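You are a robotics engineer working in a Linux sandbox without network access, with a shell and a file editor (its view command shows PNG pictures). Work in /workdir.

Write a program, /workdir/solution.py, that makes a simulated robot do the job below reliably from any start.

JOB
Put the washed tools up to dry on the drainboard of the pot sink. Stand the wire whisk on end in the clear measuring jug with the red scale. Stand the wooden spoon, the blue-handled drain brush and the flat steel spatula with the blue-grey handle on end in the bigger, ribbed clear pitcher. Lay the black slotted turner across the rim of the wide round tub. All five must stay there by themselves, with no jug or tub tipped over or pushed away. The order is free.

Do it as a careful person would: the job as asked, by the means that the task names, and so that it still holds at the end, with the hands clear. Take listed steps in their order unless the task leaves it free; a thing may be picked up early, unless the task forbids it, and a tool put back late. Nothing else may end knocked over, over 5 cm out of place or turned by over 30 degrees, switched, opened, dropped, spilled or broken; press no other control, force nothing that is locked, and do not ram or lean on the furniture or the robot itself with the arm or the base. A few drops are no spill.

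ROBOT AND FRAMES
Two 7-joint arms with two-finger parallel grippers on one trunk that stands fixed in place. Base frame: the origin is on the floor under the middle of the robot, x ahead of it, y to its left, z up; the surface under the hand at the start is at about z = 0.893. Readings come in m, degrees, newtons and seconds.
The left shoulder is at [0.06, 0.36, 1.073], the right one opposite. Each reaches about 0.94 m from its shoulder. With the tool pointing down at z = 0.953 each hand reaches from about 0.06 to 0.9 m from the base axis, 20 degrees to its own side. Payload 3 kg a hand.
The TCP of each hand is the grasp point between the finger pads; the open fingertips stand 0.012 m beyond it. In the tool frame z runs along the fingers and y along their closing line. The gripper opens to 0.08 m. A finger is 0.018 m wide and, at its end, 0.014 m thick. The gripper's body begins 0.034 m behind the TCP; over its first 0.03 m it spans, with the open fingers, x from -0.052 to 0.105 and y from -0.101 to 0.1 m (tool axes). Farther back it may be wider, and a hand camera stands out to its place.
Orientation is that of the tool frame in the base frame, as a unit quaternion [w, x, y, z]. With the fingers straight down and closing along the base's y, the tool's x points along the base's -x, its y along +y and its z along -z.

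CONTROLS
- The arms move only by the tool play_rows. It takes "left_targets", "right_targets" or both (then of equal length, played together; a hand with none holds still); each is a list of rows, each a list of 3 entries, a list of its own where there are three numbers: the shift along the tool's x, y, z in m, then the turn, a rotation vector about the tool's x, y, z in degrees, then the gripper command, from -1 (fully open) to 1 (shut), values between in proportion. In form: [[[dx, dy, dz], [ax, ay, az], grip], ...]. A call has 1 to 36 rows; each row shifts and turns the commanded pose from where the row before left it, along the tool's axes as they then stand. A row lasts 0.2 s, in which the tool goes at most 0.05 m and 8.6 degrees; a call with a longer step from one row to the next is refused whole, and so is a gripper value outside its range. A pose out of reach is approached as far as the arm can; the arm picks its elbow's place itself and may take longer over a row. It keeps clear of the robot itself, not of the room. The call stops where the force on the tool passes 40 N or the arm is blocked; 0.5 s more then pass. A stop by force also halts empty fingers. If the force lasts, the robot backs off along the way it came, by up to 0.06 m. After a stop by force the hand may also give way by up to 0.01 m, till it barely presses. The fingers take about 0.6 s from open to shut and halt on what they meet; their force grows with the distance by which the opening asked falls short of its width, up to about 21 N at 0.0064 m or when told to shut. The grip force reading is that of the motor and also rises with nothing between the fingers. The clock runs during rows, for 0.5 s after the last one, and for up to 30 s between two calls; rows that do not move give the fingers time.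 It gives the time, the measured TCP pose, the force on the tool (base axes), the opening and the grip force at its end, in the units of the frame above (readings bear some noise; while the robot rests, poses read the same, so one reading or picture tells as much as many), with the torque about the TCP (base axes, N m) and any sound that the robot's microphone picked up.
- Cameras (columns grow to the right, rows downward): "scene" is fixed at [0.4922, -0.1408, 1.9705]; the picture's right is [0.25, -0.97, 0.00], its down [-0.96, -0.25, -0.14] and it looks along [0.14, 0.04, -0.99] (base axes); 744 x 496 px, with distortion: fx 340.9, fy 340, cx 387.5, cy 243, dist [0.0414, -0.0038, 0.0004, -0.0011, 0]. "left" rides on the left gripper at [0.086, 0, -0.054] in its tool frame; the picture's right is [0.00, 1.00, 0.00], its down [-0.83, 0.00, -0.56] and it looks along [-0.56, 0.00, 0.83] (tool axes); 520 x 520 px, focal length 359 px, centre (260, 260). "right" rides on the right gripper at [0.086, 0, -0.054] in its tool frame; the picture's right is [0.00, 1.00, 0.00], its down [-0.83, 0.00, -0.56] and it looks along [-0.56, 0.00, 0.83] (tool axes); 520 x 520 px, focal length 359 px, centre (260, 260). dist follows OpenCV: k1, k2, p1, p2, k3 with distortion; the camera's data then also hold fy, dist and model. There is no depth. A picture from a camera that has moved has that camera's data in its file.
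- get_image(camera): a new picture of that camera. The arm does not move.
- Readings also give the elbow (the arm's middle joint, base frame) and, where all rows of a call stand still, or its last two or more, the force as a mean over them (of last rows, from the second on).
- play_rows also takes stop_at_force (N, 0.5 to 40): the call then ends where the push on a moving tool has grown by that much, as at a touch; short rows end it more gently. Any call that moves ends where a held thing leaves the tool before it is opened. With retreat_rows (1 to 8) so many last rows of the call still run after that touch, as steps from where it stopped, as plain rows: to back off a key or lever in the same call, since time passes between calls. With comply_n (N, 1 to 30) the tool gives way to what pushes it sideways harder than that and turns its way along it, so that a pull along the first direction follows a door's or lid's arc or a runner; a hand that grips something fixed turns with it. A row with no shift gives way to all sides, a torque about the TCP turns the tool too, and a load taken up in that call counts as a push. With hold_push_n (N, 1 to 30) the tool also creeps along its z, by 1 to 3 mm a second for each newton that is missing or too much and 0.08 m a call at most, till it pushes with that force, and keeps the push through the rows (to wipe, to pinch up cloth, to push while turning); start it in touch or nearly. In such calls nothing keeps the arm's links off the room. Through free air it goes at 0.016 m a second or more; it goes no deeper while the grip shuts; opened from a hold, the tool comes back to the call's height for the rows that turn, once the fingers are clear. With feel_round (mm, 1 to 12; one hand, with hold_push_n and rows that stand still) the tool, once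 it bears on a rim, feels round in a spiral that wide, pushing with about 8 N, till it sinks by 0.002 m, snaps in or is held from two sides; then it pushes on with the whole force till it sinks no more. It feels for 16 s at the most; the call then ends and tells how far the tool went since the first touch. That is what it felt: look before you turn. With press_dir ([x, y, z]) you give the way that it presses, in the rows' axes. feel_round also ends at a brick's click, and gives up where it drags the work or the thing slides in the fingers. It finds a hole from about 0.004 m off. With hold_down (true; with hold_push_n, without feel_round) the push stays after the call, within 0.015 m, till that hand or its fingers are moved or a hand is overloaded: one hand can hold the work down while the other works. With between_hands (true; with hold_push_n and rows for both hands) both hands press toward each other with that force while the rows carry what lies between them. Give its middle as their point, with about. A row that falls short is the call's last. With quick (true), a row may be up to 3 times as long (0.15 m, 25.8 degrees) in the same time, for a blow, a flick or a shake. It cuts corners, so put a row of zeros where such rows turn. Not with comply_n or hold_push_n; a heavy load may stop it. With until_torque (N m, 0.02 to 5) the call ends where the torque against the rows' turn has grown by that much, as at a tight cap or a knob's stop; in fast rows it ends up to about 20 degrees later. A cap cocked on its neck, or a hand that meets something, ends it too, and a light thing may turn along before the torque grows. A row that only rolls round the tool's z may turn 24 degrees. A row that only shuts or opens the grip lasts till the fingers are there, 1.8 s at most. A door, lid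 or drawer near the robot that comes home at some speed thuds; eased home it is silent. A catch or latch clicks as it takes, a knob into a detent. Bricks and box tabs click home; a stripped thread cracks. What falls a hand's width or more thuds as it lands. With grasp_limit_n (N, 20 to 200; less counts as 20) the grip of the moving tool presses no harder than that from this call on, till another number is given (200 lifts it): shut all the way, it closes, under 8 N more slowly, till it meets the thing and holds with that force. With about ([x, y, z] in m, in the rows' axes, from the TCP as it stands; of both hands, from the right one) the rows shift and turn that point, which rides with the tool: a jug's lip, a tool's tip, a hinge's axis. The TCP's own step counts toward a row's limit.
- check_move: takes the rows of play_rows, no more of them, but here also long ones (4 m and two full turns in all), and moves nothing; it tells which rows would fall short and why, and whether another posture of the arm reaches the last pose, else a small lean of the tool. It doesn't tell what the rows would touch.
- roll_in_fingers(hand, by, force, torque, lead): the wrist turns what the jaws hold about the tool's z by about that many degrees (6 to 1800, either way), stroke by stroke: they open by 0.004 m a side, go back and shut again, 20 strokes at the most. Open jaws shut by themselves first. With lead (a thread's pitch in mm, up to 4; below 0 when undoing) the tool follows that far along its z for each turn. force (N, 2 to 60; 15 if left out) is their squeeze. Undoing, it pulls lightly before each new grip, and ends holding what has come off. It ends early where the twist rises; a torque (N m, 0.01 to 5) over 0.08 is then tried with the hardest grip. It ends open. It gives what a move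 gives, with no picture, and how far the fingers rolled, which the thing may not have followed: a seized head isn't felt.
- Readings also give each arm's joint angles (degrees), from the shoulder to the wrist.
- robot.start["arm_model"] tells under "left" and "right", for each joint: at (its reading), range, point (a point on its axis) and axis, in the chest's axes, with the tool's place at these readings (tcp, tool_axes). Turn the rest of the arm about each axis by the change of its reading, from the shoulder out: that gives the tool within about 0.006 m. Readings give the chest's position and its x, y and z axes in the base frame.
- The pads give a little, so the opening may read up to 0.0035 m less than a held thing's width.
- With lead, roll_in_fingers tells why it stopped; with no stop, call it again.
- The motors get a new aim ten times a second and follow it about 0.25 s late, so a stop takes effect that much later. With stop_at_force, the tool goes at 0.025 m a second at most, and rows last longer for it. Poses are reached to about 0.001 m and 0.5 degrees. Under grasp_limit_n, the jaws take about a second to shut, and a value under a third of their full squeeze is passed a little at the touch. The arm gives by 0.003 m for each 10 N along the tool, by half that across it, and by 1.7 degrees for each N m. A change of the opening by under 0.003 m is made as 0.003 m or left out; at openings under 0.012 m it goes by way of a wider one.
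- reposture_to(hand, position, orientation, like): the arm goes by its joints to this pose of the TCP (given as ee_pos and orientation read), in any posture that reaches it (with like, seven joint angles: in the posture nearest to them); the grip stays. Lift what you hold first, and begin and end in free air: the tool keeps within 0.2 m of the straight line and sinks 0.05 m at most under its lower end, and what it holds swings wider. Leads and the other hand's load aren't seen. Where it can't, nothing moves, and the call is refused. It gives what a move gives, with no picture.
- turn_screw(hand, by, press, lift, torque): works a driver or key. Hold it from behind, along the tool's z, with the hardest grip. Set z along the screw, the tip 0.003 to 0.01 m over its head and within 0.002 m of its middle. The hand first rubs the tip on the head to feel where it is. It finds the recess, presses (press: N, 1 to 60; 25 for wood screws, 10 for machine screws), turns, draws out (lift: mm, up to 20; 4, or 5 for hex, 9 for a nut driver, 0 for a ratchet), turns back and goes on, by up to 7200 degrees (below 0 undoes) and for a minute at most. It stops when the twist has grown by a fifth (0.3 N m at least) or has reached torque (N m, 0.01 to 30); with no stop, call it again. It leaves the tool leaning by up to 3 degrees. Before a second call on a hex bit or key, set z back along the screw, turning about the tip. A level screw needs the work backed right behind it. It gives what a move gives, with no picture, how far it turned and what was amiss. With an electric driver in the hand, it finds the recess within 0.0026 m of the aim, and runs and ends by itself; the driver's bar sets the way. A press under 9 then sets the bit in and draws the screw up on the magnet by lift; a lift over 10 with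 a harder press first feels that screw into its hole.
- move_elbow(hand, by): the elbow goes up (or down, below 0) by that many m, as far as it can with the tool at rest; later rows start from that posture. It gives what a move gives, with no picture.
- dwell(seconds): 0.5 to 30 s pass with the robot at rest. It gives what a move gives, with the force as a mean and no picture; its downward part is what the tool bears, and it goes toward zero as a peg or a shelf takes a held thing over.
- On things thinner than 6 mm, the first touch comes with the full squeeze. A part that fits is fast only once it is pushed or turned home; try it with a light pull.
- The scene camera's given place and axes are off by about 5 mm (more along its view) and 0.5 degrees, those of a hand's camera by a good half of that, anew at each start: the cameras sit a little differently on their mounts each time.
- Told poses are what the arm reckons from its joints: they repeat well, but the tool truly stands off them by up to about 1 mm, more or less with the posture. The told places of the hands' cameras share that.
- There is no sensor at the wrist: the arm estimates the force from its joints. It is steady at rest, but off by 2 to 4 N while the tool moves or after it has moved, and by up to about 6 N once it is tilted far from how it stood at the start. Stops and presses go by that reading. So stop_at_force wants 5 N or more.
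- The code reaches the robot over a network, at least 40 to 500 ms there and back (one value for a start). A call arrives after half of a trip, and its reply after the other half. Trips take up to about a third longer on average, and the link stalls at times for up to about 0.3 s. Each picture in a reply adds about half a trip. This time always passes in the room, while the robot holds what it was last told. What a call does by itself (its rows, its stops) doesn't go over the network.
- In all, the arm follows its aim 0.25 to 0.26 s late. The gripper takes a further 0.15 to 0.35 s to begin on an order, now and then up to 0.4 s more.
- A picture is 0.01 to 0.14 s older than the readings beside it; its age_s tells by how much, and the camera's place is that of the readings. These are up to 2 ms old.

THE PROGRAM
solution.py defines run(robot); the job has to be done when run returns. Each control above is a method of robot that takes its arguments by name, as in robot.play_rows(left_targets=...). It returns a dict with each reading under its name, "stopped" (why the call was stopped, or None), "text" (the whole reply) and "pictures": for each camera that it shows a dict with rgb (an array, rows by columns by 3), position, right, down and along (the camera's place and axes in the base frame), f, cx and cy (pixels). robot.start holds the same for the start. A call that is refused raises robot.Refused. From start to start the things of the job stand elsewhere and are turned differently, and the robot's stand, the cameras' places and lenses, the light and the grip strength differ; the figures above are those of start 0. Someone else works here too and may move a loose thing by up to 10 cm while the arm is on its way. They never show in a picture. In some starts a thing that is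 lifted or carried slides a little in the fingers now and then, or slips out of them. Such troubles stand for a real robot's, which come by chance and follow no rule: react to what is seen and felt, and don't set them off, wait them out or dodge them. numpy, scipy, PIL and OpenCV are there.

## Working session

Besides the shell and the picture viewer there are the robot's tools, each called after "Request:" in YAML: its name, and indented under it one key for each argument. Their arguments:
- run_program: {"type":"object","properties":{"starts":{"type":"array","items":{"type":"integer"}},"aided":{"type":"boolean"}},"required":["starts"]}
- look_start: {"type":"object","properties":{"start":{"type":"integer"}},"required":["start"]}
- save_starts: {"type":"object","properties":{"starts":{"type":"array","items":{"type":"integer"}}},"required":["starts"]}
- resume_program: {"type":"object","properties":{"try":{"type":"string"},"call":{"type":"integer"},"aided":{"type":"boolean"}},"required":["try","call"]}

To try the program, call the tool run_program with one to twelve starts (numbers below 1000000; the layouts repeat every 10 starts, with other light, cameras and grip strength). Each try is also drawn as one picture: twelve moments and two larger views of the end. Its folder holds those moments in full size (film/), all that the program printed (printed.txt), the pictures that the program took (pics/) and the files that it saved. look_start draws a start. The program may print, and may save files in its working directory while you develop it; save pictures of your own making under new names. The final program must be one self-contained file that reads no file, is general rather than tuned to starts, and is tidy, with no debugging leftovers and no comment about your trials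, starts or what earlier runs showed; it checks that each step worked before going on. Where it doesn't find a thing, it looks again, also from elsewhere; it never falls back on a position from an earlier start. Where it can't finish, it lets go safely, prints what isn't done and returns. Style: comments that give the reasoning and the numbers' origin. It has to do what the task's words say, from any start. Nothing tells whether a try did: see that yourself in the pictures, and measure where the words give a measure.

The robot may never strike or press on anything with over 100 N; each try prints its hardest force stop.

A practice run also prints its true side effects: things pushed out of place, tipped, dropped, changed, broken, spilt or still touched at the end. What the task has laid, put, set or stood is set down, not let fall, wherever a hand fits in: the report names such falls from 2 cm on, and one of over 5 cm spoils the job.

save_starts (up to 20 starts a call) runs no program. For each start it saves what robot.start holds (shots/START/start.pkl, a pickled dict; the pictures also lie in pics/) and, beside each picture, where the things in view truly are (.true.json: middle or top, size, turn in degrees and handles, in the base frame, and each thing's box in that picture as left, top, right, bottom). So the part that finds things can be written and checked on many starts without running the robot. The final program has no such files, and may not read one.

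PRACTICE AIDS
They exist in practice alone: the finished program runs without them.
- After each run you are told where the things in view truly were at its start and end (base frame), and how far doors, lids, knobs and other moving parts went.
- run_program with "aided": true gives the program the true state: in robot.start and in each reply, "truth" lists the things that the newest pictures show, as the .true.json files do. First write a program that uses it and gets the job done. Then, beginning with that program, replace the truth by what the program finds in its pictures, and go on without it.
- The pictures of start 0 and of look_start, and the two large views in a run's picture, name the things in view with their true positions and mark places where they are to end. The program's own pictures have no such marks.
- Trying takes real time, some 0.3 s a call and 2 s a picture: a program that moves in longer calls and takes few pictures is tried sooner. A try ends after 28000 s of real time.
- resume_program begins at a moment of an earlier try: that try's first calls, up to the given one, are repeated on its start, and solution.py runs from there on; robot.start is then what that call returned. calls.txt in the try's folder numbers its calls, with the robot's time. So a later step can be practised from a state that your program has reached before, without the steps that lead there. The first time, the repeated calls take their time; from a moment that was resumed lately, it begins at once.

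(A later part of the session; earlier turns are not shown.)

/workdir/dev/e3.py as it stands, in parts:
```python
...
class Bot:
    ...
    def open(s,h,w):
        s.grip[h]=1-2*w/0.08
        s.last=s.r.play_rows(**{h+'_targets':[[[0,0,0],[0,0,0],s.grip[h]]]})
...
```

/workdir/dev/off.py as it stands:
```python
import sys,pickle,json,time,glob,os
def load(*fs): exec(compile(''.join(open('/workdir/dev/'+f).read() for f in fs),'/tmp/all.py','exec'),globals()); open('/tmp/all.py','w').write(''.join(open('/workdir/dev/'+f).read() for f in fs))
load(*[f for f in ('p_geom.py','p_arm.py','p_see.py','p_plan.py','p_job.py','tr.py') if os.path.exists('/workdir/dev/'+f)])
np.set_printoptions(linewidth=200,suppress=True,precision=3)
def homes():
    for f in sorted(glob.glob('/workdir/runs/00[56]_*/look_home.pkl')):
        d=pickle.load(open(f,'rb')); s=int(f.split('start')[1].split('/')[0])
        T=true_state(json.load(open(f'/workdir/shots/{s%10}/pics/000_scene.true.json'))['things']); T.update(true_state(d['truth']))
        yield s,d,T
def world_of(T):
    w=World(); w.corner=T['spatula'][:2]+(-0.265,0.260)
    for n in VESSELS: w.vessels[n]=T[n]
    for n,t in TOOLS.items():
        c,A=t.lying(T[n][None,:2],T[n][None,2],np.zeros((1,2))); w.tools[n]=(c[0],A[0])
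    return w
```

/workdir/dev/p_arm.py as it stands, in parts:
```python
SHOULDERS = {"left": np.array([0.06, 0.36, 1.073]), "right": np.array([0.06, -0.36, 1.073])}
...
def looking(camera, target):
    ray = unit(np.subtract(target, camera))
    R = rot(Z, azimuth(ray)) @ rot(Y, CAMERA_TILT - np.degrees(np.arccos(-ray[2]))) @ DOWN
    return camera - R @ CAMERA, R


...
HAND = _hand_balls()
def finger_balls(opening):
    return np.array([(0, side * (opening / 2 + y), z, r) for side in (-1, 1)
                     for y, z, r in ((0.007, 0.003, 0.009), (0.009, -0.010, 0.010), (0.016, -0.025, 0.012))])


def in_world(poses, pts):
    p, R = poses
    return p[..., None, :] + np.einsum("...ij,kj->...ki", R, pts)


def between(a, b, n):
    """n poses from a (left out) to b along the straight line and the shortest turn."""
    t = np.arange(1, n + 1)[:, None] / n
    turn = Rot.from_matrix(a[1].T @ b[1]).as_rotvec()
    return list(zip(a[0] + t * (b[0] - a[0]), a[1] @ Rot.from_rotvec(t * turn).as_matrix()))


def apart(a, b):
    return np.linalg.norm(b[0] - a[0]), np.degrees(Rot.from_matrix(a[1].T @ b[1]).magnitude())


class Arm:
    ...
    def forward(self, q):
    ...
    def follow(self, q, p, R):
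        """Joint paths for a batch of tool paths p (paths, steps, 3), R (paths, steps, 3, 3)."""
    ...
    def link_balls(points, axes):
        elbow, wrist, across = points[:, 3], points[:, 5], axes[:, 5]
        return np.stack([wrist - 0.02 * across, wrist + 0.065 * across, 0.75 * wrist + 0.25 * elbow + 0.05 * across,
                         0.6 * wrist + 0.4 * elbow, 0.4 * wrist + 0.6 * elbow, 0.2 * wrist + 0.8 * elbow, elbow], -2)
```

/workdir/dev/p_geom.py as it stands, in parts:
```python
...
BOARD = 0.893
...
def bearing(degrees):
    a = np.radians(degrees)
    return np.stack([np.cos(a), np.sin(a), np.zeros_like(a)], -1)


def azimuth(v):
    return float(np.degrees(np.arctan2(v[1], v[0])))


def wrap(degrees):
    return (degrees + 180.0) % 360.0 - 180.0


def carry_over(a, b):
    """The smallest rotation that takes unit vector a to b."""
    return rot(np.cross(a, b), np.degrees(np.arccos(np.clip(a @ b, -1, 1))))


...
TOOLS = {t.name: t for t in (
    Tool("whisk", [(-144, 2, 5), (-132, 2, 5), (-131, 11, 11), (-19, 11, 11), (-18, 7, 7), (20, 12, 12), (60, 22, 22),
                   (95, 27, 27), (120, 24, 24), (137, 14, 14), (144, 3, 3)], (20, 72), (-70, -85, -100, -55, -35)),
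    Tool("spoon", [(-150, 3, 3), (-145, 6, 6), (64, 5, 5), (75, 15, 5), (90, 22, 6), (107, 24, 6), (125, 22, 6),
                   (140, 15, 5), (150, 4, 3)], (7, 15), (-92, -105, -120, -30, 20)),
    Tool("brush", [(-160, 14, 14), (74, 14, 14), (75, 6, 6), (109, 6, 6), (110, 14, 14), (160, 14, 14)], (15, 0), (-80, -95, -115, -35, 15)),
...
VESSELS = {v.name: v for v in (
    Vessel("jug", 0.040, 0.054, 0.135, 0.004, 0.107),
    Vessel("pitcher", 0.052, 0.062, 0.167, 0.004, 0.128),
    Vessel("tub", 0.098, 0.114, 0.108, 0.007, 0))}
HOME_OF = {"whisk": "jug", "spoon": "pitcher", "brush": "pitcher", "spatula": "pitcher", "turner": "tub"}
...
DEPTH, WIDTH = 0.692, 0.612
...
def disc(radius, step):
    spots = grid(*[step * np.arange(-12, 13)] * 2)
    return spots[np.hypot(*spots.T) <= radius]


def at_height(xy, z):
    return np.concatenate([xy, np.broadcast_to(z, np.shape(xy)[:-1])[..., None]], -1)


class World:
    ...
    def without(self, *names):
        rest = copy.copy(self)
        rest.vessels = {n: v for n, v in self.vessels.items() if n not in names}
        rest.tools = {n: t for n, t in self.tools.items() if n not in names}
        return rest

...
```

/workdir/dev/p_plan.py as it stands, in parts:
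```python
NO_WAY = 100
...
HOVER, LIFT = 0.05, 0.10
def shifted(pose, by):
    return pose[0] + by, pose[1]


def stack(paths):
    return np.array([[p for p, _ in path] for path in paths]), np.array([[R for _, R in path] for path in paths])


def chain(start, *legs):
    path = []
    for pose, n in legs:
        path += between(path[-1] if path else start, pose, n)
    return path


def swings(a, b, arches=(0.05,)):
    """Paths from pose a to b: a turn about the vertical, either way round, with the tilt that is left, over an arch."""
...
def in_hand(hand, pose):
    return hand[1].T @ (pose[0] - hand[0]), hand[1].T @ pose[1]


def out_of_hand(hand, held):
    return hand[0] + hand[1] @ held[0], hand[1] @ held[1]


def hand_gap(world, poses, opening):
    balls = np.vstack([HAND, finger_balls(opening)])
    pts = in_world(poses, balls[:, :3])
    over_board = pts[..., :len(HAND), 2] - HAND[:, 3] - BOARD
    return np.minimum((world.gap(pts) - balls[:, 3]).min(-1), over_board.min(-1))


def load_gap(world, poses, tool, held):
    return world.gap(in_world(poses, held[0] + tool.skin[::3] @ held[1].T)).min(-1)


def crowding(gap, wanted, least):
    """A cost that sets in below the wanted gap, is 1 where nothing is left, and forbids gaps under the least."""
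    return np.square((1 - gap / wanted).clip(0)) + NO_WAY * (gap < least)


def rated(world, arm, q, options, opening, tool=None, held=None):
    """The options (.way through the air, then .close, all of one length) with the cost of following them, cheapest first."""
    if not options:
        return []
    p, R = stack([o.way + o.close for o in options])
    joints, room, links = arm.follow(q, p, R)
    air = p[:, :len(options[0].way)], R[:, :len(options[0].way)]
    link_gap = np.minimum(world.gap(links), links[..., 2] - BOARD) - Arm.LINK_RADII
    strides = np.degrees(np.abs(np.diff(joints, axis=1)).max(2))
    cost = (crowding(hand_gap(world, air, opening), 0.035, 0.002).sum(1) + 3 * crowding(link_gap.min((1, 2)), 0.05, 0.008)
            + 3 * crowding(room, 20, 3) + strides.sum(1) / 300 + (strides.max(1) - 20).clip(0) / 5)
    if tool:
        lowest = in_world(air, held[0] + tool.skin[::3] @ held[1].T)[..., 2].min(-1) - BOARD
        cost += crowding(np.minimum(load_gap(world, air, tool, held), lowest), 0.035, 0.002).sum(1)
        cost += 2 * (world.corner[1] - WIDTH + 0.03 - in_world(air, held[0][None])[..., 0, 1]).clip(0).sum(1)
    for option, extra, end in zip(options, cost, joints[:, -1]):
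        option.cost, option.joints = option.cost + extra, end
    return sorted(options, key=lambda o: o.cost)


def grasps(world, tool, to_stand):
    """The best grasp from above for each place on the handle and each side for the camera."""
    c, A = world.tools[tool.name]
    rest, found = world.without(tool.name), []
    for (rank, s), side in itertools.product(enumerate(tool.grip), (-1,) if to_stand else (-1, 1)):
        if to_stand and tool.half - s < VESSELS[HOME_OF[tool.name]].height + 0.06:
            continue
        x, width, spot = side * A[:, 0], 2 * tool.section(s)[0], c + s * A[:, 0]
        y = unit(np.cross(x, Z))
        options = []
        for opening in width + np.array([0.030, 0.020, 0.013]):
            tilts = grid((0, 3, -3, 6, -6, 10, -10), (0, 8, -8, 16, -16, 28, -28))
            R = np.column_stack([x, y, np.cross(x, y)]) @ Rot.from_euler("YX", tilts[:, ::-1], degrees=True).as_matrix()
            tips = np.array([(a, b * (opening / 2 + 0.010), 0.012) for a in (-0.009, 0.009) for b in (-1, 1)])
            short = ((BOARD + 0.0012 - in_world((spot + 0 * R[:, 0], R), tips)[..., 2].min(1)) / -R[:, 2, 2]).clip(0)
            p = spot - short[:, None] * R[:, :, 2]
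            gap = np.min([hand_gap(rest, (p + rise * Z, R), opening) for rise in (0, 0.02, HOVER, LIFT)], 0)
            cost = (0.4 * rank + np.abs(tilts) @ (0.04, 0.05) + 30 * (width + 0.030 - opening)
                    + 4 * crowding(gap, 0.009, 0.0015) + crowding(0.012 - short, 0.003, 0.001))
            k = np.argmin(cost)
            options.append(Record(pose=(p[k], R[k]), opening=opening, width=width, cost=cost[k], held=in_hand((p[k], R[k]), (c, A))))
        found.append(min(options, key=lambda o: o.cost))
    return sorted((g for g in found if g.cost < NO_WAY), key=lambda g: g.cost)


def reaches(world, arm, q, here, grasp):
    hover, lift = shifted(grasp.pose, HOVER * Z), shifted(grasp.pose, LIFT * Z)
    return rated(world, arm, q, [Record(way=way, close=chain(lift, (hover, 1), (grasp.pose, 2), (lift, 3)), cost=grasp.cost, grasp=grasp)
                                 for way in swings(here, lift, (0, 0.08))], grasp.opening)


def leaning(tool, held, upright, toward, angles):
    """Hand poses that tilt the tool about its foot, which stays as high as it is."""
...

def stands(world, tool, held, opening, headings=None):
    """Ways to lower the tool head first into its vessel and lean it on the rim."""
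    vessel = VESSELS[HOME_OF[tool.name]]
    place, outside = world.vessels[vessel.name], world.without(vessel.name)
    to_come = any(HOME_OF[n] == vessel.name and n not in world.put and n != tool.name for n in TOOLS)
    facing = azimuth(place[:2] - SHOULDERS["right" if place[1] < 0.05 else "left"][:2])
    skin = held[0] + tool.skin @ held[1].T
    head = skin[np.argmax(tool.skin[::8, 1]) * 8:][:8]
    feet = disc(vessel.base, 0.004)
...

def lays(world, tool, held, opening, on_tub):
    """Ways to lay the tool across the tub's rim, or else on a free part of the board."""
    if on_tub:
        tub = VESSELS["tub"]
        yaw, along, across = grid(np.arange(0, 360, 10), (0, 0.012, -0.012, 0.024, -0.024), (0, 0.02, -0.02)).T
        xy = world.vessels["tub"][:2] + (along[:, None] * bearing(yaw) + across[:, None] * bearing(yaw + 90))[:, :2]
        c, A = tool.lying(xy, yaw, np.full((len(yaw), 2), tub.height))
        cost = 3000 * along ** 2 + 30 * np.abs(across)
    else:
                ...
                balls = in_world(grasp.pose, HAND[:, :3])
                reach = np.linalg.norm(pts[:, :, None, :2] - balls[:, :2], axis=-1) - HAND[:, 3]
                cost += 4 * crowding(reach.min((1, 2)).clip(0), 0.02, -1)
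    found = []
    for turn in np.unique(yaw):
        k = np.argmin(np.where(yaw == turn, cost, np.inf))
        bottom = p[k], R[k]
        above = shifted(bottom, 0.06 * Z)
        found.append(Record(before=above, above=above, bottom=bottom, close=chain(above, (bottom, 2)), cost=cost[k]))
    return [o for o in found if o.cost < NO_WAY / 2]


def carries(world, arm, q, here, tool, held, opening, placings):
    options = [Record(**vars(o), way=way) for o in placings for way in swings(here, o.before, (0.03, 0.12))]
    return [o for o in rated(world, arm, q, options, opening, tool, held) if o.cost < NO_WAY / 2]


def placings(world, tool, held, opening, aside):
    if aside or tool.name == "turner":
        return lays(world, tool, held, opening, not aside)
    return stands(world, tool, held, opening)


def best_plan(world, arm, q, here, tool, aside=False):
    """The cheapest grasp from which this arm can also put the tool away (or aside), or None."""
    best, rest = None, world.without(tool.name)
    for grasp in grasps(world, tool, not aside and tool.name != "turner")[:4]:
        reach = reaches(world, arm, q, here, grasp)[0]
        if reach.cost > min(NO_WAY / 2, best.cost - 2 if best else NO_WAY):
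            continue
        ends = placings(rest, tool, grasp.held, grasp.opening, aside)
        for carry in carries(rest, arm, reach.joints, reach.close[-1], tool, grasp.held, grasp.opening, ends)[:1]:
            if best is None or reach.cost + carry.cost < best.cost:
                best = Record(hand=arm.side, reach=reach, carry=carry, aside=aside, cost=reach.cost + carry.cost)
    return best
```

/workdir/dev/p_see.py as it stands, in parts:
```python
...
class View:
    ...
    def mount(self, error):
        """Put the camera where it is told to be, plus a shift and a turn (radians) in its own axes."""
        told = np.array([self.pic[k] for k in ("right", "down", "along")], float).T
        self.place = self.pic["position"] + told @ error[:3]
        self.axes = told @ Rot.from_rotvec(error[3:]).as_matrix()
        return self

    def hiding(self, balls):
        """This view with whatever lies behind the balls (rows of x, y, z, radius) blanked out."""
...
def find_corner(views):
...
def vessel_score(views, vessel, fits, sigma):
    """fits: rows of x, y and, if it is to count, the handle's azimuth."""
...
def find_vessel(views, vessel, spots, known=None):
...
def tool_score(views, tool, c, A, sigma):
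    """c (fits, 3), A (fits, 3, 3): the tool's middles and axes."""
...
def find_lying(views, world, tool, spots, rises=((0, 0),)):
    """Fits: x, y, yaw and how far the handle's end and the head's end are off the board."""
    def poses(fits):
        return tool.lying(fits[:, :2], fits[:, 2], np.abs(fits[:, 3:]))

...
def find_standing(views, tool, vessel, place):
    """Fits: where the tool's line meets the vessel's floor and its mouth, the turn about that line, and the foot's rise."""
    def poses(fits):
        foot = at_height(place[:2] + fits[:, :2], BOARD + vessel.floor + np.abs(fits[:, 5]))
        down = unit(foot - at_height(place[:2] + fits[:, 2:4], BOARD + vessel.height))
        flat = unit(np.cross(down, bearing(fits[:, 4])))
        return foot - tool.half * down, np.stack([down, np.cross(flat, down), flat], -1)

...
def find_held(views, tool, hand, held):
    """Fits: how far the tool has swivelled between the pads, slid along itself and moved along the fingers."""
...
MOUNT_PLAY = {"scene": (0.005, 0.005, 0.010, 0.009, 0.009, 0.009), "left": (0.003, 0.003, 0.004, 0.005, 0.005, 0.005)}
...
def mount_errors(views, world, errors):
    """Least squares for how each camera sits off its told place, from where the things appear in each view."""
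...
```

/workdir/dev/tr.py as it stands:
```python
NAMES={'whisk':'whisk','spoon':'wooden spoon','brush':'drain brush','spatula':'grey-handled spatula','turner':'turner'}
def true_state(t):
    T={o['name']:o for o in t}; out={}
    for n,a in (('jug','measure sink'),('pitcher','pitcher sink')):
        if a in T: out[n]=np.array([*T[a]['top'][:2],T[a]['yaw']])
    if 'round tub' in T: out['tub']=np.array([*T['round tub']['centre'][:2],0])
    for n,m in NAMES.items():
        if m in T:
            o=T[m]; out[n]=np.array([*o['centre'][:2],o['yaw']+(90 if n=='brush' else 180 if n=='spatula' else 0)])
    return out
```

```bash
cd /workdir; python3 - <<'E'
s=open('dev/p_plan.py').read()
a=s.index('def rated('); b=s.index('def grasps(')
s=s[:a]+'''def rated(world, arm, q, options, opening, tool=None, held=None):
    """The options (.way through the air, then .close, all of one length) with the cost of following them, cheapest first."""
    p, R = stack([o.way + o.close for o in options])
    joints, room, links = arm.follow(q, p, R)
    strides = np.degrees(np.abs(np.diff(joints, axis=1)).max(2))
    cost = 3 * crowding(room, 20, 3) + strides.sum(1) / 300 + (strides.max(1) - 20).clip(0) / 5
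    live = cost < max(NO_WAY, cost.min() + NO_WAY)
    air = p[live, :len(options[0].way)], R[live, :len(options[0].way)]
    link_gap = np.minimum(world.gap(links[live]), links[live, ..., 2] - BOARD) - Arm.LINK_RADII
    cost[live] += crowding(hand_gap(world, air, opening), 0.035, 0.002).sum(1) + 3 * crowding(link_gap.min((1, 2)), 0.05, 0.008)
    if tool:
        pts = in_world(air, held[0] + tool.skin[::3] @ held[1].T)
        cost[live] += crowding(np.minimum(world.gap(pts), pts[..., 2] - BOARD).min(-1), 0.035, 0.002).sum(1)
        cost[live] += 2 * (world.corner[1] - WIDTH + 0.03 - pts[..., 1].mean(-1)).clip(0).sum(1)
    for option, extra, end in zip(options, cost, joints[:, -1]):
        option.cost, option.joints = option.cost + extra, end
    return sorted(options, key=lambda o: o.cost)


'''+s[b:]
a=s.index('def load_gap('); b=s.index('def crowding(')
s=s[:a]+s[b:]
a=s.index('def stands('); b=s.index('def lays(')
s=s[:a]+'''def stands(world, tool, held, opening):
    """Ways to lower the tool head first into its vessel and lean it on the rim."""
    vessel = VESSELS[HOME_OF[tool.name]]
    place, outside = world.vessels[vessel.name], world.without(vessel.name)
    to_come = any(HOME_OF[n] == vessel.name and n not in world.put and n != tool.name for n in TOOLS)
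    facing = azimuth(place[:2] - SHOULDERS["right"][:2])
    skin = held[0] + tool.skin @ held[1].T
    head = skin.reshape(-1, 8, 3)[15 + np.argmax(tool.skin[120::8, 1])]
    feet = disc(vessel.base - 0.01, 0.004)
    found = []
    for heading in facing + np.arange(-90, 91, 15):
        R = np.column_stack([Z, bearing(heading - 90), bearing(heading)]) @ carry_over(held[1][:, 0], -X)
        tip = R @ (held[0] + tool.half * held[1][:, 0])
        outline = at_height(place[:2] + feet[:, None] + (head @ R.T - tip)[:, :2], BOARD + 0.02)
        gap = np.minimum(outside.gap(outline + np.arange(0, 0.22, 0.02)[:, None, None, None] * Z).min((0, 2)),
                         vessel.room(place, outline).min(1))
        bottoms = at_height(place[:2] + feet, BOARD + vessel.floor + 0.001) - tip
        cost = (10 * crowding(gap, 0.009, -0.004) + 50 * (0.02 - gap.clip(0, 0.02))
                + 100 * to_come * (0.03 - feet @ bearing(facing)[:2]) + abs(wrap(heading - facing)) / (40 if to_come else 120))
        k = np.argmin(cost + 5 * crowding(hand_gap(world, (bottoms, R), opening), 0.015, 0.003))
        if cost[k] > NO_WAY / 2:
            continue
        bottom, leans = (bottoms[k], R), []
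        for toward in heading + np.arange(-180, 180, 15):
            start = shifted(bottom, -(not to_come) * max(gap[k] - 0.005, 0) * bearing(toward))
            p, tilted = leaning(tool, held, start, toward, np.arange(0, 36.0))
            pts = in_world((p, tilted), skin)
            at_rim = np.abs(pts[..., 2] - BOARD - vessel.height + 0.02) < 0.025
            n = max(np.argmax(np.append(np.where(at_rim, vessel.room(place, pts), 1).min(1) < 0.001, True)) - 1, 0)
            lean = p[n], tilted[n]
            clear = shifted(lean, 0.01 * Z - 0.07 * lean[1][:, 2])
            tail = chain(bottom, (lean, 3), (clear, 3))
            (poses,), (turns,) = stack([[bottom] + tail])
            extra = (5 * crowding(hand_gap(world, (poses, turns), opening).min(), 0.02, 0.003)
                     + 4 * crowding(outside.gap(in_world((poses[:4], turns[:4]), skin)).min() - min(gap[k], 0), 0.006, -0.002)
                     + (1.5 * (1 - np.cos(np.radians(toward - facing))) if to_come else 0.4 * (1 - np.cos(np.radians(toward - heading)))))
            if vessel.name == "pitcher" and "whisk" not in world.put:
                extra += 3 * max(0, 1 - abs(wrap(toward - azimuth(world.vessels["jug"] - place))) / 70)
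            leans.append(Record(lean=lean, clear=clear, tail=tail, cost=cost[k] + extra, heading=heading, toward=toward, angle=n, gap=gap[k], foot=feet[k]))
        tips = np.array([0, -15, 15])
        for tip_by, *tipped in zip(tips, *leaning(tool, held, bottom, heading, tips)):
            above = shifted(tipped, (vessel.height + 0.025) * Z)
            before = shifted(above, -0.13 * bearing(heading))
            lead = chain(before, (above, 5), (bottom, 5))
            (poses,), (turns,) = stack([lead])
            extra = (5 * crowding(hand_gap(world, (poses, turns), opening).min(), 0.02, 0.003) + abs(tip_by) / 30
                     + 4 * crowding(world.gap(in_world((poses, turns), skin)).min() - min(gap[k], 0), 0.006, -0.002))
            found += [Record(**{**vars(o), "cost": o.cost + extra}, before=before, above=above, bottom=bottom, close=lead + o.tail, tip_by=tip_by)
                      for o in sorted(leans, key=lambda o: o.cost)[:3]]
    return found


'''+s[b:]
s=s.replace('''close=chain(above, (bottom, 2)), cost=cost[k]))
    return [o for o in found if o.cost < NO_WAY / 2]''','''lean=bottom, clear=above, close=chain(above, (bottom, 2)), cost=cost[k]))
    return found''')
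a=s.index('def carries(')
s=s[:a]+'''def placings(world, tool, held, opening, aside):
    rest = world.without(tool.name)
    found = lays(rest, tool, held, opening, not aside) if aside or tool.name == "turner" else stands(rest, tool, held, opening)
    return sorted((o for o in found if o.cost < NO_WAY / 2), key=lambda o: o.cost)


def best_carry(world, arm, q, here, tool, held, opening, ends, limit=NO_WAY / 2):
    """The cheapest of the placings, with a way to it, that costs less than the limit, or None."""
    best = None
    for k in range(0, len(ends), 20):
        if ends[k].cost + 0.5 > limit:
            break
        options = [Record(**vars(o), way=way) for o in ends[k:k + 20] for way in swings(here, o.before, (0.02, 0.11))]
        option = rated(world.without(tool.name), arm, q, options, opening, tool, held)[0]
        if option.cost < limit:
            best, limit = option, option.cost
    return best


def best_plan(world, stances, tool, aside=False):
    """The cheapest arm and grasp with which the tool can also be put away (or aside), or None."""
    best, limit = None, NO_WAY / 2
    for grasp in grasps(world, tool, not aside and tool.name != "turner")[:4]:
        if grasp.cost + 6 > limit:
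            break
        ends = placings(world, tool, grasp.held, grasp.opening, aside)
        for s in stances:
            reach = reaches(s.world, s.arm, s.joints, s.pose, grasp)[0]
            carry = best_carry(s.world, s.arm, reach.joints, reach.close[-1], tool, grasp.held, grasp.opening, ends, limit - reach.cost)
            if carry:
                best, limit = Record(hand=s.arm.side, grasp=grasp, way=reach.way, carry=carry, aside=aside), reach.cost + carry.cost
                best.cost = limit
    return best
'''
s=s.replace("cost=grasp.cost, grasp=grasp)","cost=grasp.cost)")
open('dev/p_plan.py','w').write(s)
E
cat > dev/p_job.py <<'E'


ORDER = ("turner", "brush", "spoon", "spatula", "whisk")
HANDS = ("right", "left")
LOOKOUTS = [{hand: looking(np.array([x, side * y, z]), (0.62, side * 0.02, 0.93)) for hand, side in zip(HANDS, (-1, 1))}
            for x, y, z in ((0.46, 0.56, 1.42), (0.30, 0.25, 1.45), (0.62, 0.38, 1.48))]
HOME_JOINTS = [-9, -13, -10, 86, 13, 107, -88]
BRISK, CARRYING, GENTLE, CREEPING = (0.045, 8), (0.03, 5), (0.012, 2.5), (0.0015, 1)
VESSEL_FOUND, TOOL_FOUND, TOOL_SURE = 0.3, 0.4, 0.55
ASKEW = [(0, 0.03), (0.03, 0), (0, 0.07), (0.07, 0), (0, 0.13), (0.13, 0), (0, 0.2), (0.2, 0), (0.1, 0.1)]


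class Hitch(Exception):
    """A step did not work out; the job goes on from a new look."""


class Body:
    def __init__(self, robot):
        self.robot, self.now = robot, robot.start
        self.arms = {hand: Arm(robot.start, hand) for hand in HANDS}
        self.grip = dict.fromkeys(HANDS, -1.0)
        self.errors = {camera: np.zeros(6) for camera in MOUNT_PLAY}

    def pose(self, hand):
        return np.array(self.now[hand + "_ee_pos"]), Rot.from_quat(np.roll(self.now[hand + "_orientation"], -1)).as_matrix()

    def joints(self, hand):
        return np.radians(self.now[hand + "_joint angles"])

    def opening(self, hand):
        return self.now[hand + "_opening"]

    def bones(self, hand):
        """Capsules round the hand, the forearm and the upper arm."""
        (tcp,), _, (points,), _ = self.arms[hand].forward(self.joints(hand)[None])
        return [(0.7 * tcp + 0.3 * points[5], points[5], 0.11), (points[5], points[3], 0.08), (points[3], points[1], 0.08)]

    def views(self, pictures):
        balls = []
        for hand in HANDS:
            own = np.vstack([HAND, finger_balls(self.opening(hand))])
            _, _, points, axes = self.arms[hand].forward(self.joints(hand)[None])
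            balls += [np.column_stack([in_world(self.pose(hand), own[:, :3]), own[:, 3]]),
                      np.column_stack([Arm.link_balls(points, axes)[0], Arm.LINK_RADII])]
            balls += [np.column_stack([np.linspace(a, b, 8), np.full(8, 0.06)]) for a, b, _ in self.bones(hand)[1:]]
        return [View(camera, picture).mount(self.errors[camera]).hiding(np.vstack(balls)) for camera, picture in pictures.items()]

    def look(self):
        return self.views({camera: self.robot.get_image(camera=camera)["pictures"][camera] for camera in MOUNT_PLAY})

    def move(self, hand, path, pace, touch=None):
        """Follow the poses. With touch (N), stop at a push of that much and return True; other stops are hitches."""
        steps, last = [], self.pose(hand)
        for pose in path:
            steps += between(last, pose, max(1, int(np.ceil(max(np.divide(apart(last, pose), pace))))))
            last = pose
        # Rows are made from every so many poses, so that finely cut paths are not slower than coarse ones.
        rows_to, last = [], self.pose(hand)
        for pose, following in zip(steps, steps[1:] + [None]):
            if following is None or max(np.divide(apart(last, following), pace)) > 1.05:
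                rows_to.append(pose)
                last = pose
        for k in range(0, len(rows_to), 35):
            part = rows_to[k:k + 35]
            part = between(self.pose(hand), part[0], 2) + part[1:]
            rows = [[(a[1].T @ (b[0] - a[0])).tolist(), Rot.from_matrix(a[1].T @ b[1]).as_rotvec(degrees=True).tolist(), self.grip[hand]]
                    for a, b in zip([self.pose(hand)] + part, part)]
            self.now = self.robot.play_rows(**{hand + "_targets": rows}, **({"stop_at_force": touch} if touch else {}))
            if self.grip[hand] == 1 and self.opening(hand) < 0.002:
                raise Hitch("it slipped out of the fingers")
            if self.now["stopped"]:
                if touch:
                    return True
                raise Hitch(self.now["stopped"])
            if max(np.divide(apart(self.pose(hand), part[-1]), (0.012, 4))) > 1:
                raise Hitch("the arm fell short")
        return False

    def fingers(self, hand, opening):
        self.grip[hand] = float(1 - opening / 0.04)
        self.now = self.robot.play_rows(**{hand + "_targets": [[[0, 0, 0], [0, 0, 0], self.grip[hand]]]})

    def settle_at_home(self, hand):
        p, R = LOOKOUTS[0][hand]
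        self.now = self.robot.reposture_to(hand=hand, position=p.tolist(), orientation=np.roll(Rot.from_matrix(R).as_quat(), 1).tolist(), like=HOME_JOINTS)


def behind(views, world, names):
    balls = [TOOLS[name].balls(world.tools[name]) for name in names if name in world.tools]
    return [view.hiding(np.vstack(balls)) for view in views] if balls else views


def spans_tub(world, pose):
    (c, A), tub = pose, VESSELS["tub"]
    along, across = (c[:2] - world.vessels["tub"][:2]) @ A[:2, :2]
    chord = np.sqrt(max(tub.rim ** 2 - across ** 2, 0))
    return abs(across) < 0.07 and abs(along) + chord + 0.008 < TOOLS["turner"].half and abs(A[2, 0]) < 0.1 and c[2] > BOARD + tub.height - 0.01


def locate_vessel(views, world, name):
    spots = world.spots(0.006, VESSELS[name].base)
    for other, place in world.without(name).vessels.items():
        spots = spots[np.linalg.norm(spots - place[:2], axis=1) > VESSELS[other].base + VESSELS[name].base]
    return find_vessel(views, VESSELS[name], spots, world.vessels.get(name))


def locate_tool(views, world, name):
    """The likeliest of: put away, flat on the board, lying askew on something."""
    tool, vessel, spots = TOOLS[name], VESSELS[HOME_OF[name]], world.spots(0.006, 0.015)
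    fits = [find_lying(views, world, tool, spots)]
    place = world.vessels.get(vessel.name)
    if place is not None and name == "turner":
        fits.append(find_lying(views, world, tool, place[:2] + disc(0.14, 0.006), [(vessel.height, vessel.height)]))
    elif place is not None:
        fits.append(find_standing(views, tool, vessel, place))
    if max(f.score for f in fits) < TOOL_SURE:
        fits.append(find_lying(views, world, tool, spots, ASKEW))
        fits[-1].score -= 0.04
    best = max(fits, key=lambda f: f.score)
    best.all = [round(f.score, 2) for f in fits]
    best.put = place is not None and (spans_tub(world, best.pose) if name == "turner" else best is fits[1])
    return best


class Job:
    def __init__(self, robot):
        self.body, self.world = Body(robot), World()

    def stance(self, hand):
        body, world = self.body, copy.copy(self.world)
        world.robot = body.bones(HANDS[hand == "right"]) + [(s - 0.3 * Z, s + 0.05 * Z, 0.08) for s in SHOULDERS.values()]
        return Record(arm=body.arms[hand], joints=body.joints(hand), pose=body.pose(hand), world=world)

    def take_stock(self, views):
        """Find everything in the views; returns the names of what was not found."""
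        world, missing = self.world, []
        if world.corner is None:
            corner, score = find_corner(views)
            if score < 0.3:
                return ["drainboard"]
            world.corner = corner
        clear = behind(views, world, world.put)
        for name in ("tub", "jug", "pitcher"):
            place, score = locate_vessel(clear, world, name)
            self.note(name, place, score)
            if score > VESSEL_FOUND:
                world.vessels[name] = place
            else:
                missing.append(name)
        for name in ("brush", "spoon", "spatula", "turner", "whisk"):
            fit = locate_tool(views, world, name)
            self.note(name, fit, fit.score)
            world.put.discard(name)
            if fit.score > TOOL_FOUND:
                world.tools[name] = fit.pose
                world.put.update([name] if fit.put else [])
                views = behind(views, world, [name])
            else:
                world.tools.pop(name, None)
                missing.append(name)
        return missing

    def note(self, *a):
        pass

    def survey(self, views=None):
        missing = self.take_stock(views or self.body.look())
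        for lookout in LOOKOUTS[1:]:
            if not missing:
                break
            print("Looking again from elsewhere for:", ", ".join(missing))
            for hand in HANDS:
                self.body.move(hand, [lookout[hand]], BRISK)
            views = self.body.look()
            for hand in HANDS:
                self.body.move(hand, [LOOKOUTS[0][hand]], BRISK)
            missing = self.take_stock(views + self.body.look()[1:])
        return missing

    def begin(self):
        body = self.body
        first = body.views({hand: body.robot.start["pictures"][hand] for hand in HANDS})
        for hand in HANDS:
            body.settle_at_home(hand)
        views = body.look()
        for _ in range(2):
            self.take_stock(views)
            body.errors = mount_errors(views + first, self.world, body.errors)
            views = [view.mount(body.errors[view.camera]) for view in views]
            self.world = World()
        return self.survey(views)

    def anything_moved(self, views, tool=None):
        """Take note of vessels, and of the given tool, that are clearly better seen elsewhere than at their known place."""
        world, moved = self.world, False
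        clear = behind(views, world, world.put)
        for name, old in list(world.vessels.items()):
            place, score = locate_vessel(clear, world, name)
            stay = vessel_score(clear, VESSELS[name], old[None], 1.0)[0]
            self.note(name, place, score, stay)
            if score > max(VESSEL_FOUND, stay + 0.12) and np.linalg.norm((place - old)[:2]) > 0.005:
                world.vessels[name], moved = place, True
                for inside in (n for n in world.put if HOME_OF[n] == name):
                    world.tools[inside] = locate_tool(views, world, inside).pose
        if tool:
            views = behind(views, world, set(world.tools) - {tool.name})
            c, A = world.tools[tool.name]
            stay, fit = tool_score(views, tool, c[None], A[None], 1.0)[0], locate_tool(views, world, tool.name)
            self.note(tool.name, fit, fit.score, stay)
            if max(stay, fit.score) < 0.75 * TOOL_FOUND:
                raise Hitch("it is no longer in sight")
            if fit.score > stay + 0.08 and max(np.divide(apart((c, A), fit.pose), (0.004, 3))) > 1:
                world.tools[tool.name], moved = fit.pose, True
        return moved

    def pick_up(self, tool, plan):
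        body, hand = self.body, plan.hand
        for _ in range(3):
            grasp = plan.grasp
            body.fingers(hand, grasp.opening)
            body.move(hand, plan.way, BRISK)
            body.move(hand, [shifted(grasp.pose, HOVER * Z)], CARRYING)
            if not self.anything_moved(body.look(), tool):
                break
            print("Something has been moved; planning anew.")
            body.move(hand, [shifted(grasp.pose, 1.5 * LIFT * Z)], CARRYING)
            plan = best_plan(self.world, [self.stance(hand)], tool, plan.aside)
            if plan is None:
                raise Hitch("this hand cannot take it any more")
        else:
            raise Hitch("it does not keep its place")
        if body.move(hand, [grasp.pose], GENTLE, touch=9) and apart(body.pose(hand), grasp.pose)[0] > 0.004:
            raise Hitch("the fingers came down on something")
        body.fingers(hand, 0)
        if abs(body.opening(hand) - grasp.width) > 0.006:
            body.fingers(hand, grasp.opening)
            raise Hitch("the fingers did not close on its handle")
        self.held = in_hand(body.pose(hand), self.world.tools.pop(tool.name))
        self.held[0][1] = 0
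        body.move(hand, [shifted(grasp.pose, LIFT * Z)], GENTLE)
        return plan

    def check_hold(self, views, hand, tool):
        """Measure how the tool sits in the fingers; returns the shift of its tip."""
        here, old = self.body.pose(hand), self.held
        fit = find_held([v for v in views if v.camera != hand], tool, here, old)
        self.note("held " + tool.name, fit, fit.score)
        if fit.score > 0.75 * TOOL_FOUND:
            self.held = in_hand(here, fit.pose)
        return np.linalg.norm(self.held[0] - old[0] + tool.half * (self.held[1] - old[1])[:, 0])

    def set_down(self, tool, plan):
        body, hand, carry, opening = self.body, plan.hand, plan.carry, plan.grasp.opening
        body.move(hand, carry.way, CARRYING)
        for _ in range(3):
            views = body.look()
            self.check_hold(views, hand, tool)
            self.anything_moved(views)
            s, held = self.stance(hand), self.held
            carry = best_carry(s.world, s.arm, s.joints, s.pose, tool, held, opening, placings(self.world, tool, held, opening, plan.aside))
            if carry is None:
                raise Hitch("there is no room to put it")
            self.note("carry", carry)
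            body.move(hand, carry.way, CARRYING)
            body.move(hand, [carry.above], CARRYING)
            views = body.look()
            if self.check_hold(views, hand, tool) < 0.008 and not self.anything_moved(views):
                break
            body.move(hand, [carry.before], CARRYING)
        else:
            raise Hitch("it does not keep still")

        def regripped(pose):
            c, A = out_of_hand(pose, held)
            R = A @ self.held[1].T
            return c - R @ self.held[0], R

        bottom = regripped(carry.bottom)
        if not body.move(hand, [regripped(carry.above), shifted(bottom, 0.008 * Z)], GENTLE, touch=9):
            body.move(hand, [shifted(bottom, -0.02 * Z)], CREEPING, touch=7)
        high = body.pose(hand)[0][2] - bottom[0][2]
        self.note("touch", high)
        if high > 0.025:
            body.move(hand, [carry.above, carry.before], GENTLE)
            raise Hitch("it met something on the way down")
        body.move(hand, [shifted(regripped(carry.lean), (high + 0.001) * Z)], GENTLE)
        body.fingers(hand, opening)
        self.world.tools[tool.name] = out_of_hand(body.pose(hand), self.held)
        self.world.put.update([] if plan.aside else [tool.name])
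        self.held = None
        body.move(hand, [shifted(regripped(carry.clear), high * Z)], GENTLE)

    def go_home(self, hand):
        body, s = self.body, self.stance(hand)
        body.grip[hand] = max(min(body.grip[hand], 0.5), -1.0)
        outs = [shifted(s.pose, up * Z - back * s.pose[1][:, 2]) for up in (0.001, 0.12) for back in (0, 0.1)]
        options = [Record(way=between(s.pose, out, 5) + way, close=[], cost=0) for out in outs for way in swings(out, LOOKOUTS[0][hand], (0, 0.1))]
        options = rated(s.world, s.arm, s.joints, options, body.opening(hand))
        way = min(options, key=lambda o: o.cost + np.abs(np.degrees(o.joints) - HOME_JOINTS).max() / 60).way
        body.move(hand, way[:5], CARRYING)
        body.move(hand, way[5:], BRISK)
        body.settle_at_home(hand)

    def next_plan(self, names):
        stances = [self.stance(hand) for hand in HANDS]
        for aside, name in itertools.product((False, True), names):
            plan = best_plan(self.world, stances, TOOLS[name], aside)
            if plan:
                return TOOLS[name], plan
        return None, None

    def do(self):
        tries = dict.fromkeys(ORDER, 0)
        self.held = None
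        self.begin()
        while True:
            world = self.world
            tool, plan = self.next_plan([n for n in ORDER if n in world.tools and n not in world.put and HOME_OF[n] in world.vessels and tries[n] < 5])
            if plan is None:
                break
            tries[tool.name] += 1
            print("Taking the", tool.name, "with the", plan.hand, "hand.")
            self.note("plan", plan)
            try:
                self.set_down(tool, self.pick_up(tool, plan))
            except Hitch as why:
                print("Hitch with the", tool.name + ":", why)
                self.held = None
            self.go_home(plan.hand)
            self.survey()
        left = [n for n in ORDER if n not in self.world.put]
        print("Not done: " + ", ".join(left) if left else "All five tools are put up to dry.")


def run(robot):
    Job(robot).do()
E
sed -i 's/spots = grid(\*\[step \* np.arange(-12, 13)\] \* 2)/spots = grid(*[step * np.arange(-(radius \/\/ step), radius \/\/ step + 1)] * 2)/' dev/p_geom.py
cat > dev/dbg.py <<'E'


# ---- development harness ----
import pickle, time
np.set_printoptions(linewidth=200, suppress=True, precision=3)
_T = {}
class _Spy:
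    def __init__(s, r): s.r, s.start, s.Refused, s.clock = r, r.start, r.Refused, 0; s.keep(r.start)
    def keep(s, reply):
        s.clock = reply.get("clock", s.clock)
        for o in reply.get("truth") or []: _T[o["name"]] = o
        return reply
    def __getattr__(s, k): return lambda **a: s.keep(getattr(s.r, k)(**a))
def _true(name):
    return true_state(list(_T.values())).get(name)
_log = open("log.txt", "w") if __name__ != "offline" else None
def _say(*a): print(*a, file=_log, flush=True)
class _Job(Job):
    n = 0
    def __init__(s, robot):
        super().__init__(robot); look = s.body.look
        def saving():
            views = look(); s.n += 1
            pics = {v.camera: v.pic for v in views}
            pickle.dump(dict(pics=pics, now={k: v for k, v in s.body.now.items() if k not in ("pictures", "text", "truth")}, truth=list(_T.values()), errors=s.body.errors,
                             world=dict(vars(s.world)), held=getattr(s, "held", None), start={k: v for k, v in robot.start.items() if k not in ("pictures", "truth")}), open(f"look_{s.n:02d}.pkl", "wb"))
            _say(f"-- look {s.n} t={robot.clock} cpu={time.process_time():.0f}")
            return views
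        s.body.look = saving
    def note(s, what, x, score=None, stay=None):
        o = f"  {what}" + ("" if score is None else f" {score:.2f}") + ("" if stay is None else f" stay {stay:.2f}")
        name = what.split()[-1]
        if name in VESSELS:
            t = _true(name); o += f" at {x}" + ("" if t is None else f" err {((x - t)[:2] * 1000).round()}")
        elif name in TOOLS:
            c, A = x.pose; o += f" {getattr(x, 'all', '')} put={getattr(x, 'put', '')} c {c} lean {np.degrees(np.arccos(-A[2, 0])):.0f} to {azimuth(-A[:, 0]):.0f}"
            t = _T.get(NAMES[name])
            if t: o += f" err {((c - t['centre']) * 1000).round()}"
            if what.startswith("held"):
                hand = [h for h in HANDS if s.body.grip[h] == 1][0]; h = in_hand(s.body.pose(hand), x.pose)
                o += f" swivel {np.degrees(np.arcsin(h[1][2, 0] * np.sign(h[1][0, 0]))):.1f} held {h[0] * 1000} open {s.body.opening(hand)}"
        elif what in ("plan", "carry"):
            c = x.carry if what == "plan" else x
            if what == "plan": o += f" {x.hand} aside={x.aside} total {x.cost:.1f} grasp {x.grasp.cost:.1f} open {x.grasp.opening:.3f} held {x.grasp.held[0] * 1000}"
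            o += f" cost {c.cost:.1f}"
            if hasattr(c, "heading"): o += f" head {c.heading:.0f} tow {wrap(c.toward):.0f} ang {c.angle} tip {c.tip_by} foot {c.foot * 1000} gap {c.gap * 1000:.0f}"
        else: o += f" {x}"
        _say(o)
_print = print
def print(*a, **k):
    _print(*a, **k)
    if "file" not in k: _say("##", *a)
def run(robot):
    _Job(_Spy(robot)).do()
E
cat > dev/build.sh <<'E'
#!/bin/bash
cd /workdir/dev
if [ "$1" = dbg ]; then cat p_geom.py p_arm.py p_see.py p_plan.py p_job.py tr.py dbg.py > ../solution.py; else cat p_geom.py p_arm.py p_see.py p_plan.py p_job.py > ../solution.py; fi
python3 -m py_compile ../solution.py; rm -rf ../__pycache__; wc -l ../solution.py
E
chmod +x dev/build.sh; dev/build.sh dbg
cat > /tmp/p.py <<'E'
exec(open('/workdir/dev/off.py').read())
for s,d,T in homes():
    if len(sys.argv)>1 and str(s) not in sys.argv[1:]: continue
    job=Job(Record(start=d['start'])); job.body.now=d['last']; w=job.world=world_of(T)
    for n in ORDER:
        t=time.time(); p=best_plan(w,[job.stance(h) for h in HANDS],TOOLS[n])
        if not p: print(s,n,'NONE',len(grasps(w,TOOLS[n],n!='turner'))); w.tools.pop(n); w.put.add(n); continue
        c=p.carry; g=p.grasp
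        o=f"{s} {n:8s} {p.hand[0]} {p.cost:.1f} g{g.cost:.1f}"
        if n!='turner': o+=f" head {c.heading:.0f} tow {wrap(c.toward):.0f} ang {c.angle} tip {c.tip_by} foot {c.foot*1000} gap {c.gap*1000:.0f}"
        w.tools[n]=out_of_hand(c.lean,g.held); w.put.add(n)
        if n=='turner': o+=f" yaw {azimuth(w.tools[n][1][:,0]):.0f} off {((w.tools[n][0][:2]-T['tub'][:2])*1000).round()}"
        print(o,f'{time.time()-t:.1f}s',flush=True)
E
python3 /tmp/p.py 20 23 24 28
```

```text
1237 ../solution.py
20 turner   l 0.9 g0.0 yaw -50 off [0. 0.] 0.8s
20 brush    r 2.5 g0.0 head 22 tow 7 ang 6 tip 0 foot [28.  4.] gap 9 1.1s
20 spoon    r 6.1 g0.7 head -38 tow 37 ang 14 tip 0 foot [ 4. 20.] gap 8 1.0s
20 spatula  r 1.8 g0.0 head -38 tow -83 ang 28 tip 0 foot [-24.  16.] gap 12 1.1s
20 whisk    r 2.7 g0.0 head -25 tow -25 ang 24 tip 0 foot [0. 0.] gap 13 2.0s
23 turner   l 1.2 g0.0 yaw 70 off [0. 0.] 0.7s
23 brush    r 3.1 g0.0 head 48 tow 18 ang 6 tip 0 foot [28.  8.] gap 8 1.1s
23 spoon    r 6.4 g0.7 head 48 tow -27 ang 13 tip 0 foot [ 12. -16.] gap 8 0.9s
23 spatula  l 1.4 g0.0 head 3 tow 63 ang 27 tip 0 foot [-24.   0.] gap 17 0.9s
23 whisk    l 6.1 g0.0 head -65 tow -95 ang 24 tip -15 foot [0. 0.] gap 13 1.7s
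24 turner   l 3.9 g0.0 yaw -50 off [-23.  -4.] 0.7s
24 brush    l 3.1 g0.0 head 8 tow 38 ang 6 tip -15 foot [24. 16.] gap 9 1.9s
24 spoon    r 6.2 g0.7 head 53 tow -22 ang 13 tip 0 foot [ 16. -12.] gap 8 1.1s
24 spatula  l 1.5 g0.0 head 8 tow 83 ang 25 tip 0 foot [-24.  -4.] gap 17 0.9s
24 whisk    r 2.0 g0.0 head -13 tow -28 ang 24 tip 0 foot [0. 0.] gap 13 1.3s
28 turner   l 1.2 g0.0 yaw 70 off [0. 0.] 0.7s
28 brush    l 2.7 g0.0 head 23 tow 23 ang 6 tip 0 foot [24. 16.] gap 9 0.9s
28 spoon    r 6.0 g0.7 head 68 tow -7 ang 13 tip 0 foot [ 16. -12.] gap 8 0.9s
28 spatula  l 1.3 g0.0 head 23 tow 83 ang 28 tip 0 foot [-20. -12.] gap 16 0.9s
28 whisk    l 3.5 g0.2 head -75 tow -90 ang 22 tip 0 foot [-4.  0.] gap 9 1.4s
```

Request:
run_program:
  starts: [31,33]
  aided: true

```text
start 31: the program crashed; ended at 56 s after 27 calls; force stops 0; side effects: none; picture: runs/007_start31/film.png
truly, at the start (base frame, m): whisk middle [0.393, -0.14, 0.92], turned 173.0 degrees; measure sink top [0.65, -0.15, 0.897], turned 0.0 degrees; wooden spoon middle [0.378, 0.279, 0.901], turned 5.0 degrees; pitcher sink top [0.77, -0.01, 0.897], turned -90.0 degrees; drain brush middle [0.42, 0.19, 0.908], turned -90.0 degrees; grey-handled spatula middle [0.467, 0.09, 0.898], turned 0.0 degrees; turner middle [0.42, -0.02, 0.903], turned 0.0 degrees; round tub middle [0.73, 0.2, 0.947], turned -90.0 degrees; measuring jug middle [0.676, -0.15, 0.961], turned 0.0 degrees; pitcher middle [0.77, -0.042, 0.977], turned -90.0 degrees
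truly, at the end (base frame, m): whisk middle [0.393, -0.14, 0.92], turned 173.0 degrees; measure sink top [0.65, -0.15, 0.897], turned 0.0 degrees; wooden spoon middle [0.378, 0.279, 0.901], turned 5.0 degrees; pitcher sink top [0.77, -0.01, 0.897], turned -90.0 degrees; drain brush middle [0.42, 0.19, 0.908], turned -90.0 degrees; grey-handled spatula middle [0.467, 0.09, 0.898], turned 0.0 degrees; turner middle [0.732, 0.207, 1.009], turned 70.0 degrees; round tub middle [0.73, 0.2, 0.947], turned -90.0 degrees; pitcher middle [0.77, -0.042, 0.977], turned -90.0 degrees; measuring jug middle [0.676, -0.15, 0.961], turned 0.0 degrees
truly, parts that move: left swing spout turns from -15 (shut) to 110 (open) degrees: 0 at the start, 0 to 0 on the way, 0 at the end
Taking the turner with the left hand.
Traceback (most recent call last):
  File "solution.py", line 1237, in run
    _Job(_Spy(robot)).do()
    ~~~~~~~~~~~~~~~~~~~~^^
  File "solution.py", line 1162, in do
    self.set_down(tool, self.pick_up(tool, plan))
    ~~~~~~~~~~~~~^^^^^^^^^^^^^^^^^^^^^^^^^^^^^^^^
  File "solution.py", line 1128, in set_down
    body.move(hand, [shifted(regripped(carry.clear), high * Z)], GENTLE)
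                             ~~~~~~~~~^^^^^^^^^^^^^
  File "solution.py", line 1112, in regripped
    R = A @ self.held[1].T
            ~~~~~~~~~^^^
TypeError: 'NoneType' object is not subscriptable

start 33: the program crashed; ended at 93 s after 43 calls; force stops 0; side effects: none; picture: runs/007_start33/film.png
truly, at the start (base frame, m): whisk middle [0.438, -0.293, 0.92], turned 18.0 degrees; wooden spoon middle [0.438, 0.157, 0.901], turned -2.0 degrees; pitcher sink top [0.82, -0.11, 0.897], turned -90.0 degrees; drain brush middle [0.47, 0.09, 0.908], turned -90.0 degrees; grey-handled spatula middle [0.517, -0.01, 0.898], turned 0.0 degrees; turner middle [0.521, -0.112, 0.903], turned 175.0 degrees; round tub middle [0.78, 0.1, 0.947], turned -90.0 degrees; measuring jug middle [0.726, -0.25, 0.961], turned 0.0 degrees; pitcher middle [0.82, -0.142, 0.977], turned -90.0 degrees
truly, at the end (base frame, m): whisk middle [0.438, -0.293, 0.92], turned 18.0 degrees; wooden spoon middle [0.438, 0.157, 0.901], turned -2.0 degrees; pitcher sink top [0.82, -0.11, 0.897], turned -90.0 degrees; drain brush middle [0.47, 0.09, 0.908], turned -90.0 degrees; grey-handled spatula middle [0.517, -0.01, 0.898], turned 0.0 degrees; turner middle [0.776, 0.101, 1.008], turned -40.0 degrees; round tub middle [0.78, 0.1, 0.947], turned -90.0 degrees; pitcher middle [0.82, -0.142, 0.977], turned -90.0 degrees; measuring jug middle [0.726, -0.25, 0.961], turned 0.0 degrees
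Taking the turner with the left hand.
Hitch with the turner: it slipped out of the fingers
Taking the turner with the left hand.
Traceback (most recent call last):
  File "solution.py", line 1237, in run
    _Job(_Spy(robot)).do()
    ~~~~~~~~~~~~~~~~~~~~^^
  File "solution.py", line 1162, in do
    self.set_down(tool, self.pick_up(tool, plan))
    ~~~~~~~~~~~~~^^^^^^^^^^^^^^^^^^^^^^^^^^^^^^^^
  File "solution.py", line 1128, in set_down
    body.move(hand, [shifted(regripped(carry.clear), high * Z)], GENTLE)
                             ~~~~~~~~~^^^^^^^^^^^^^
  File "solution.py", line 1112, in regripped
    R = A @ self.held[1].T
            ~~~~~~~~~^^^
TypeError: 'NoneType' object is not subscriptable
```

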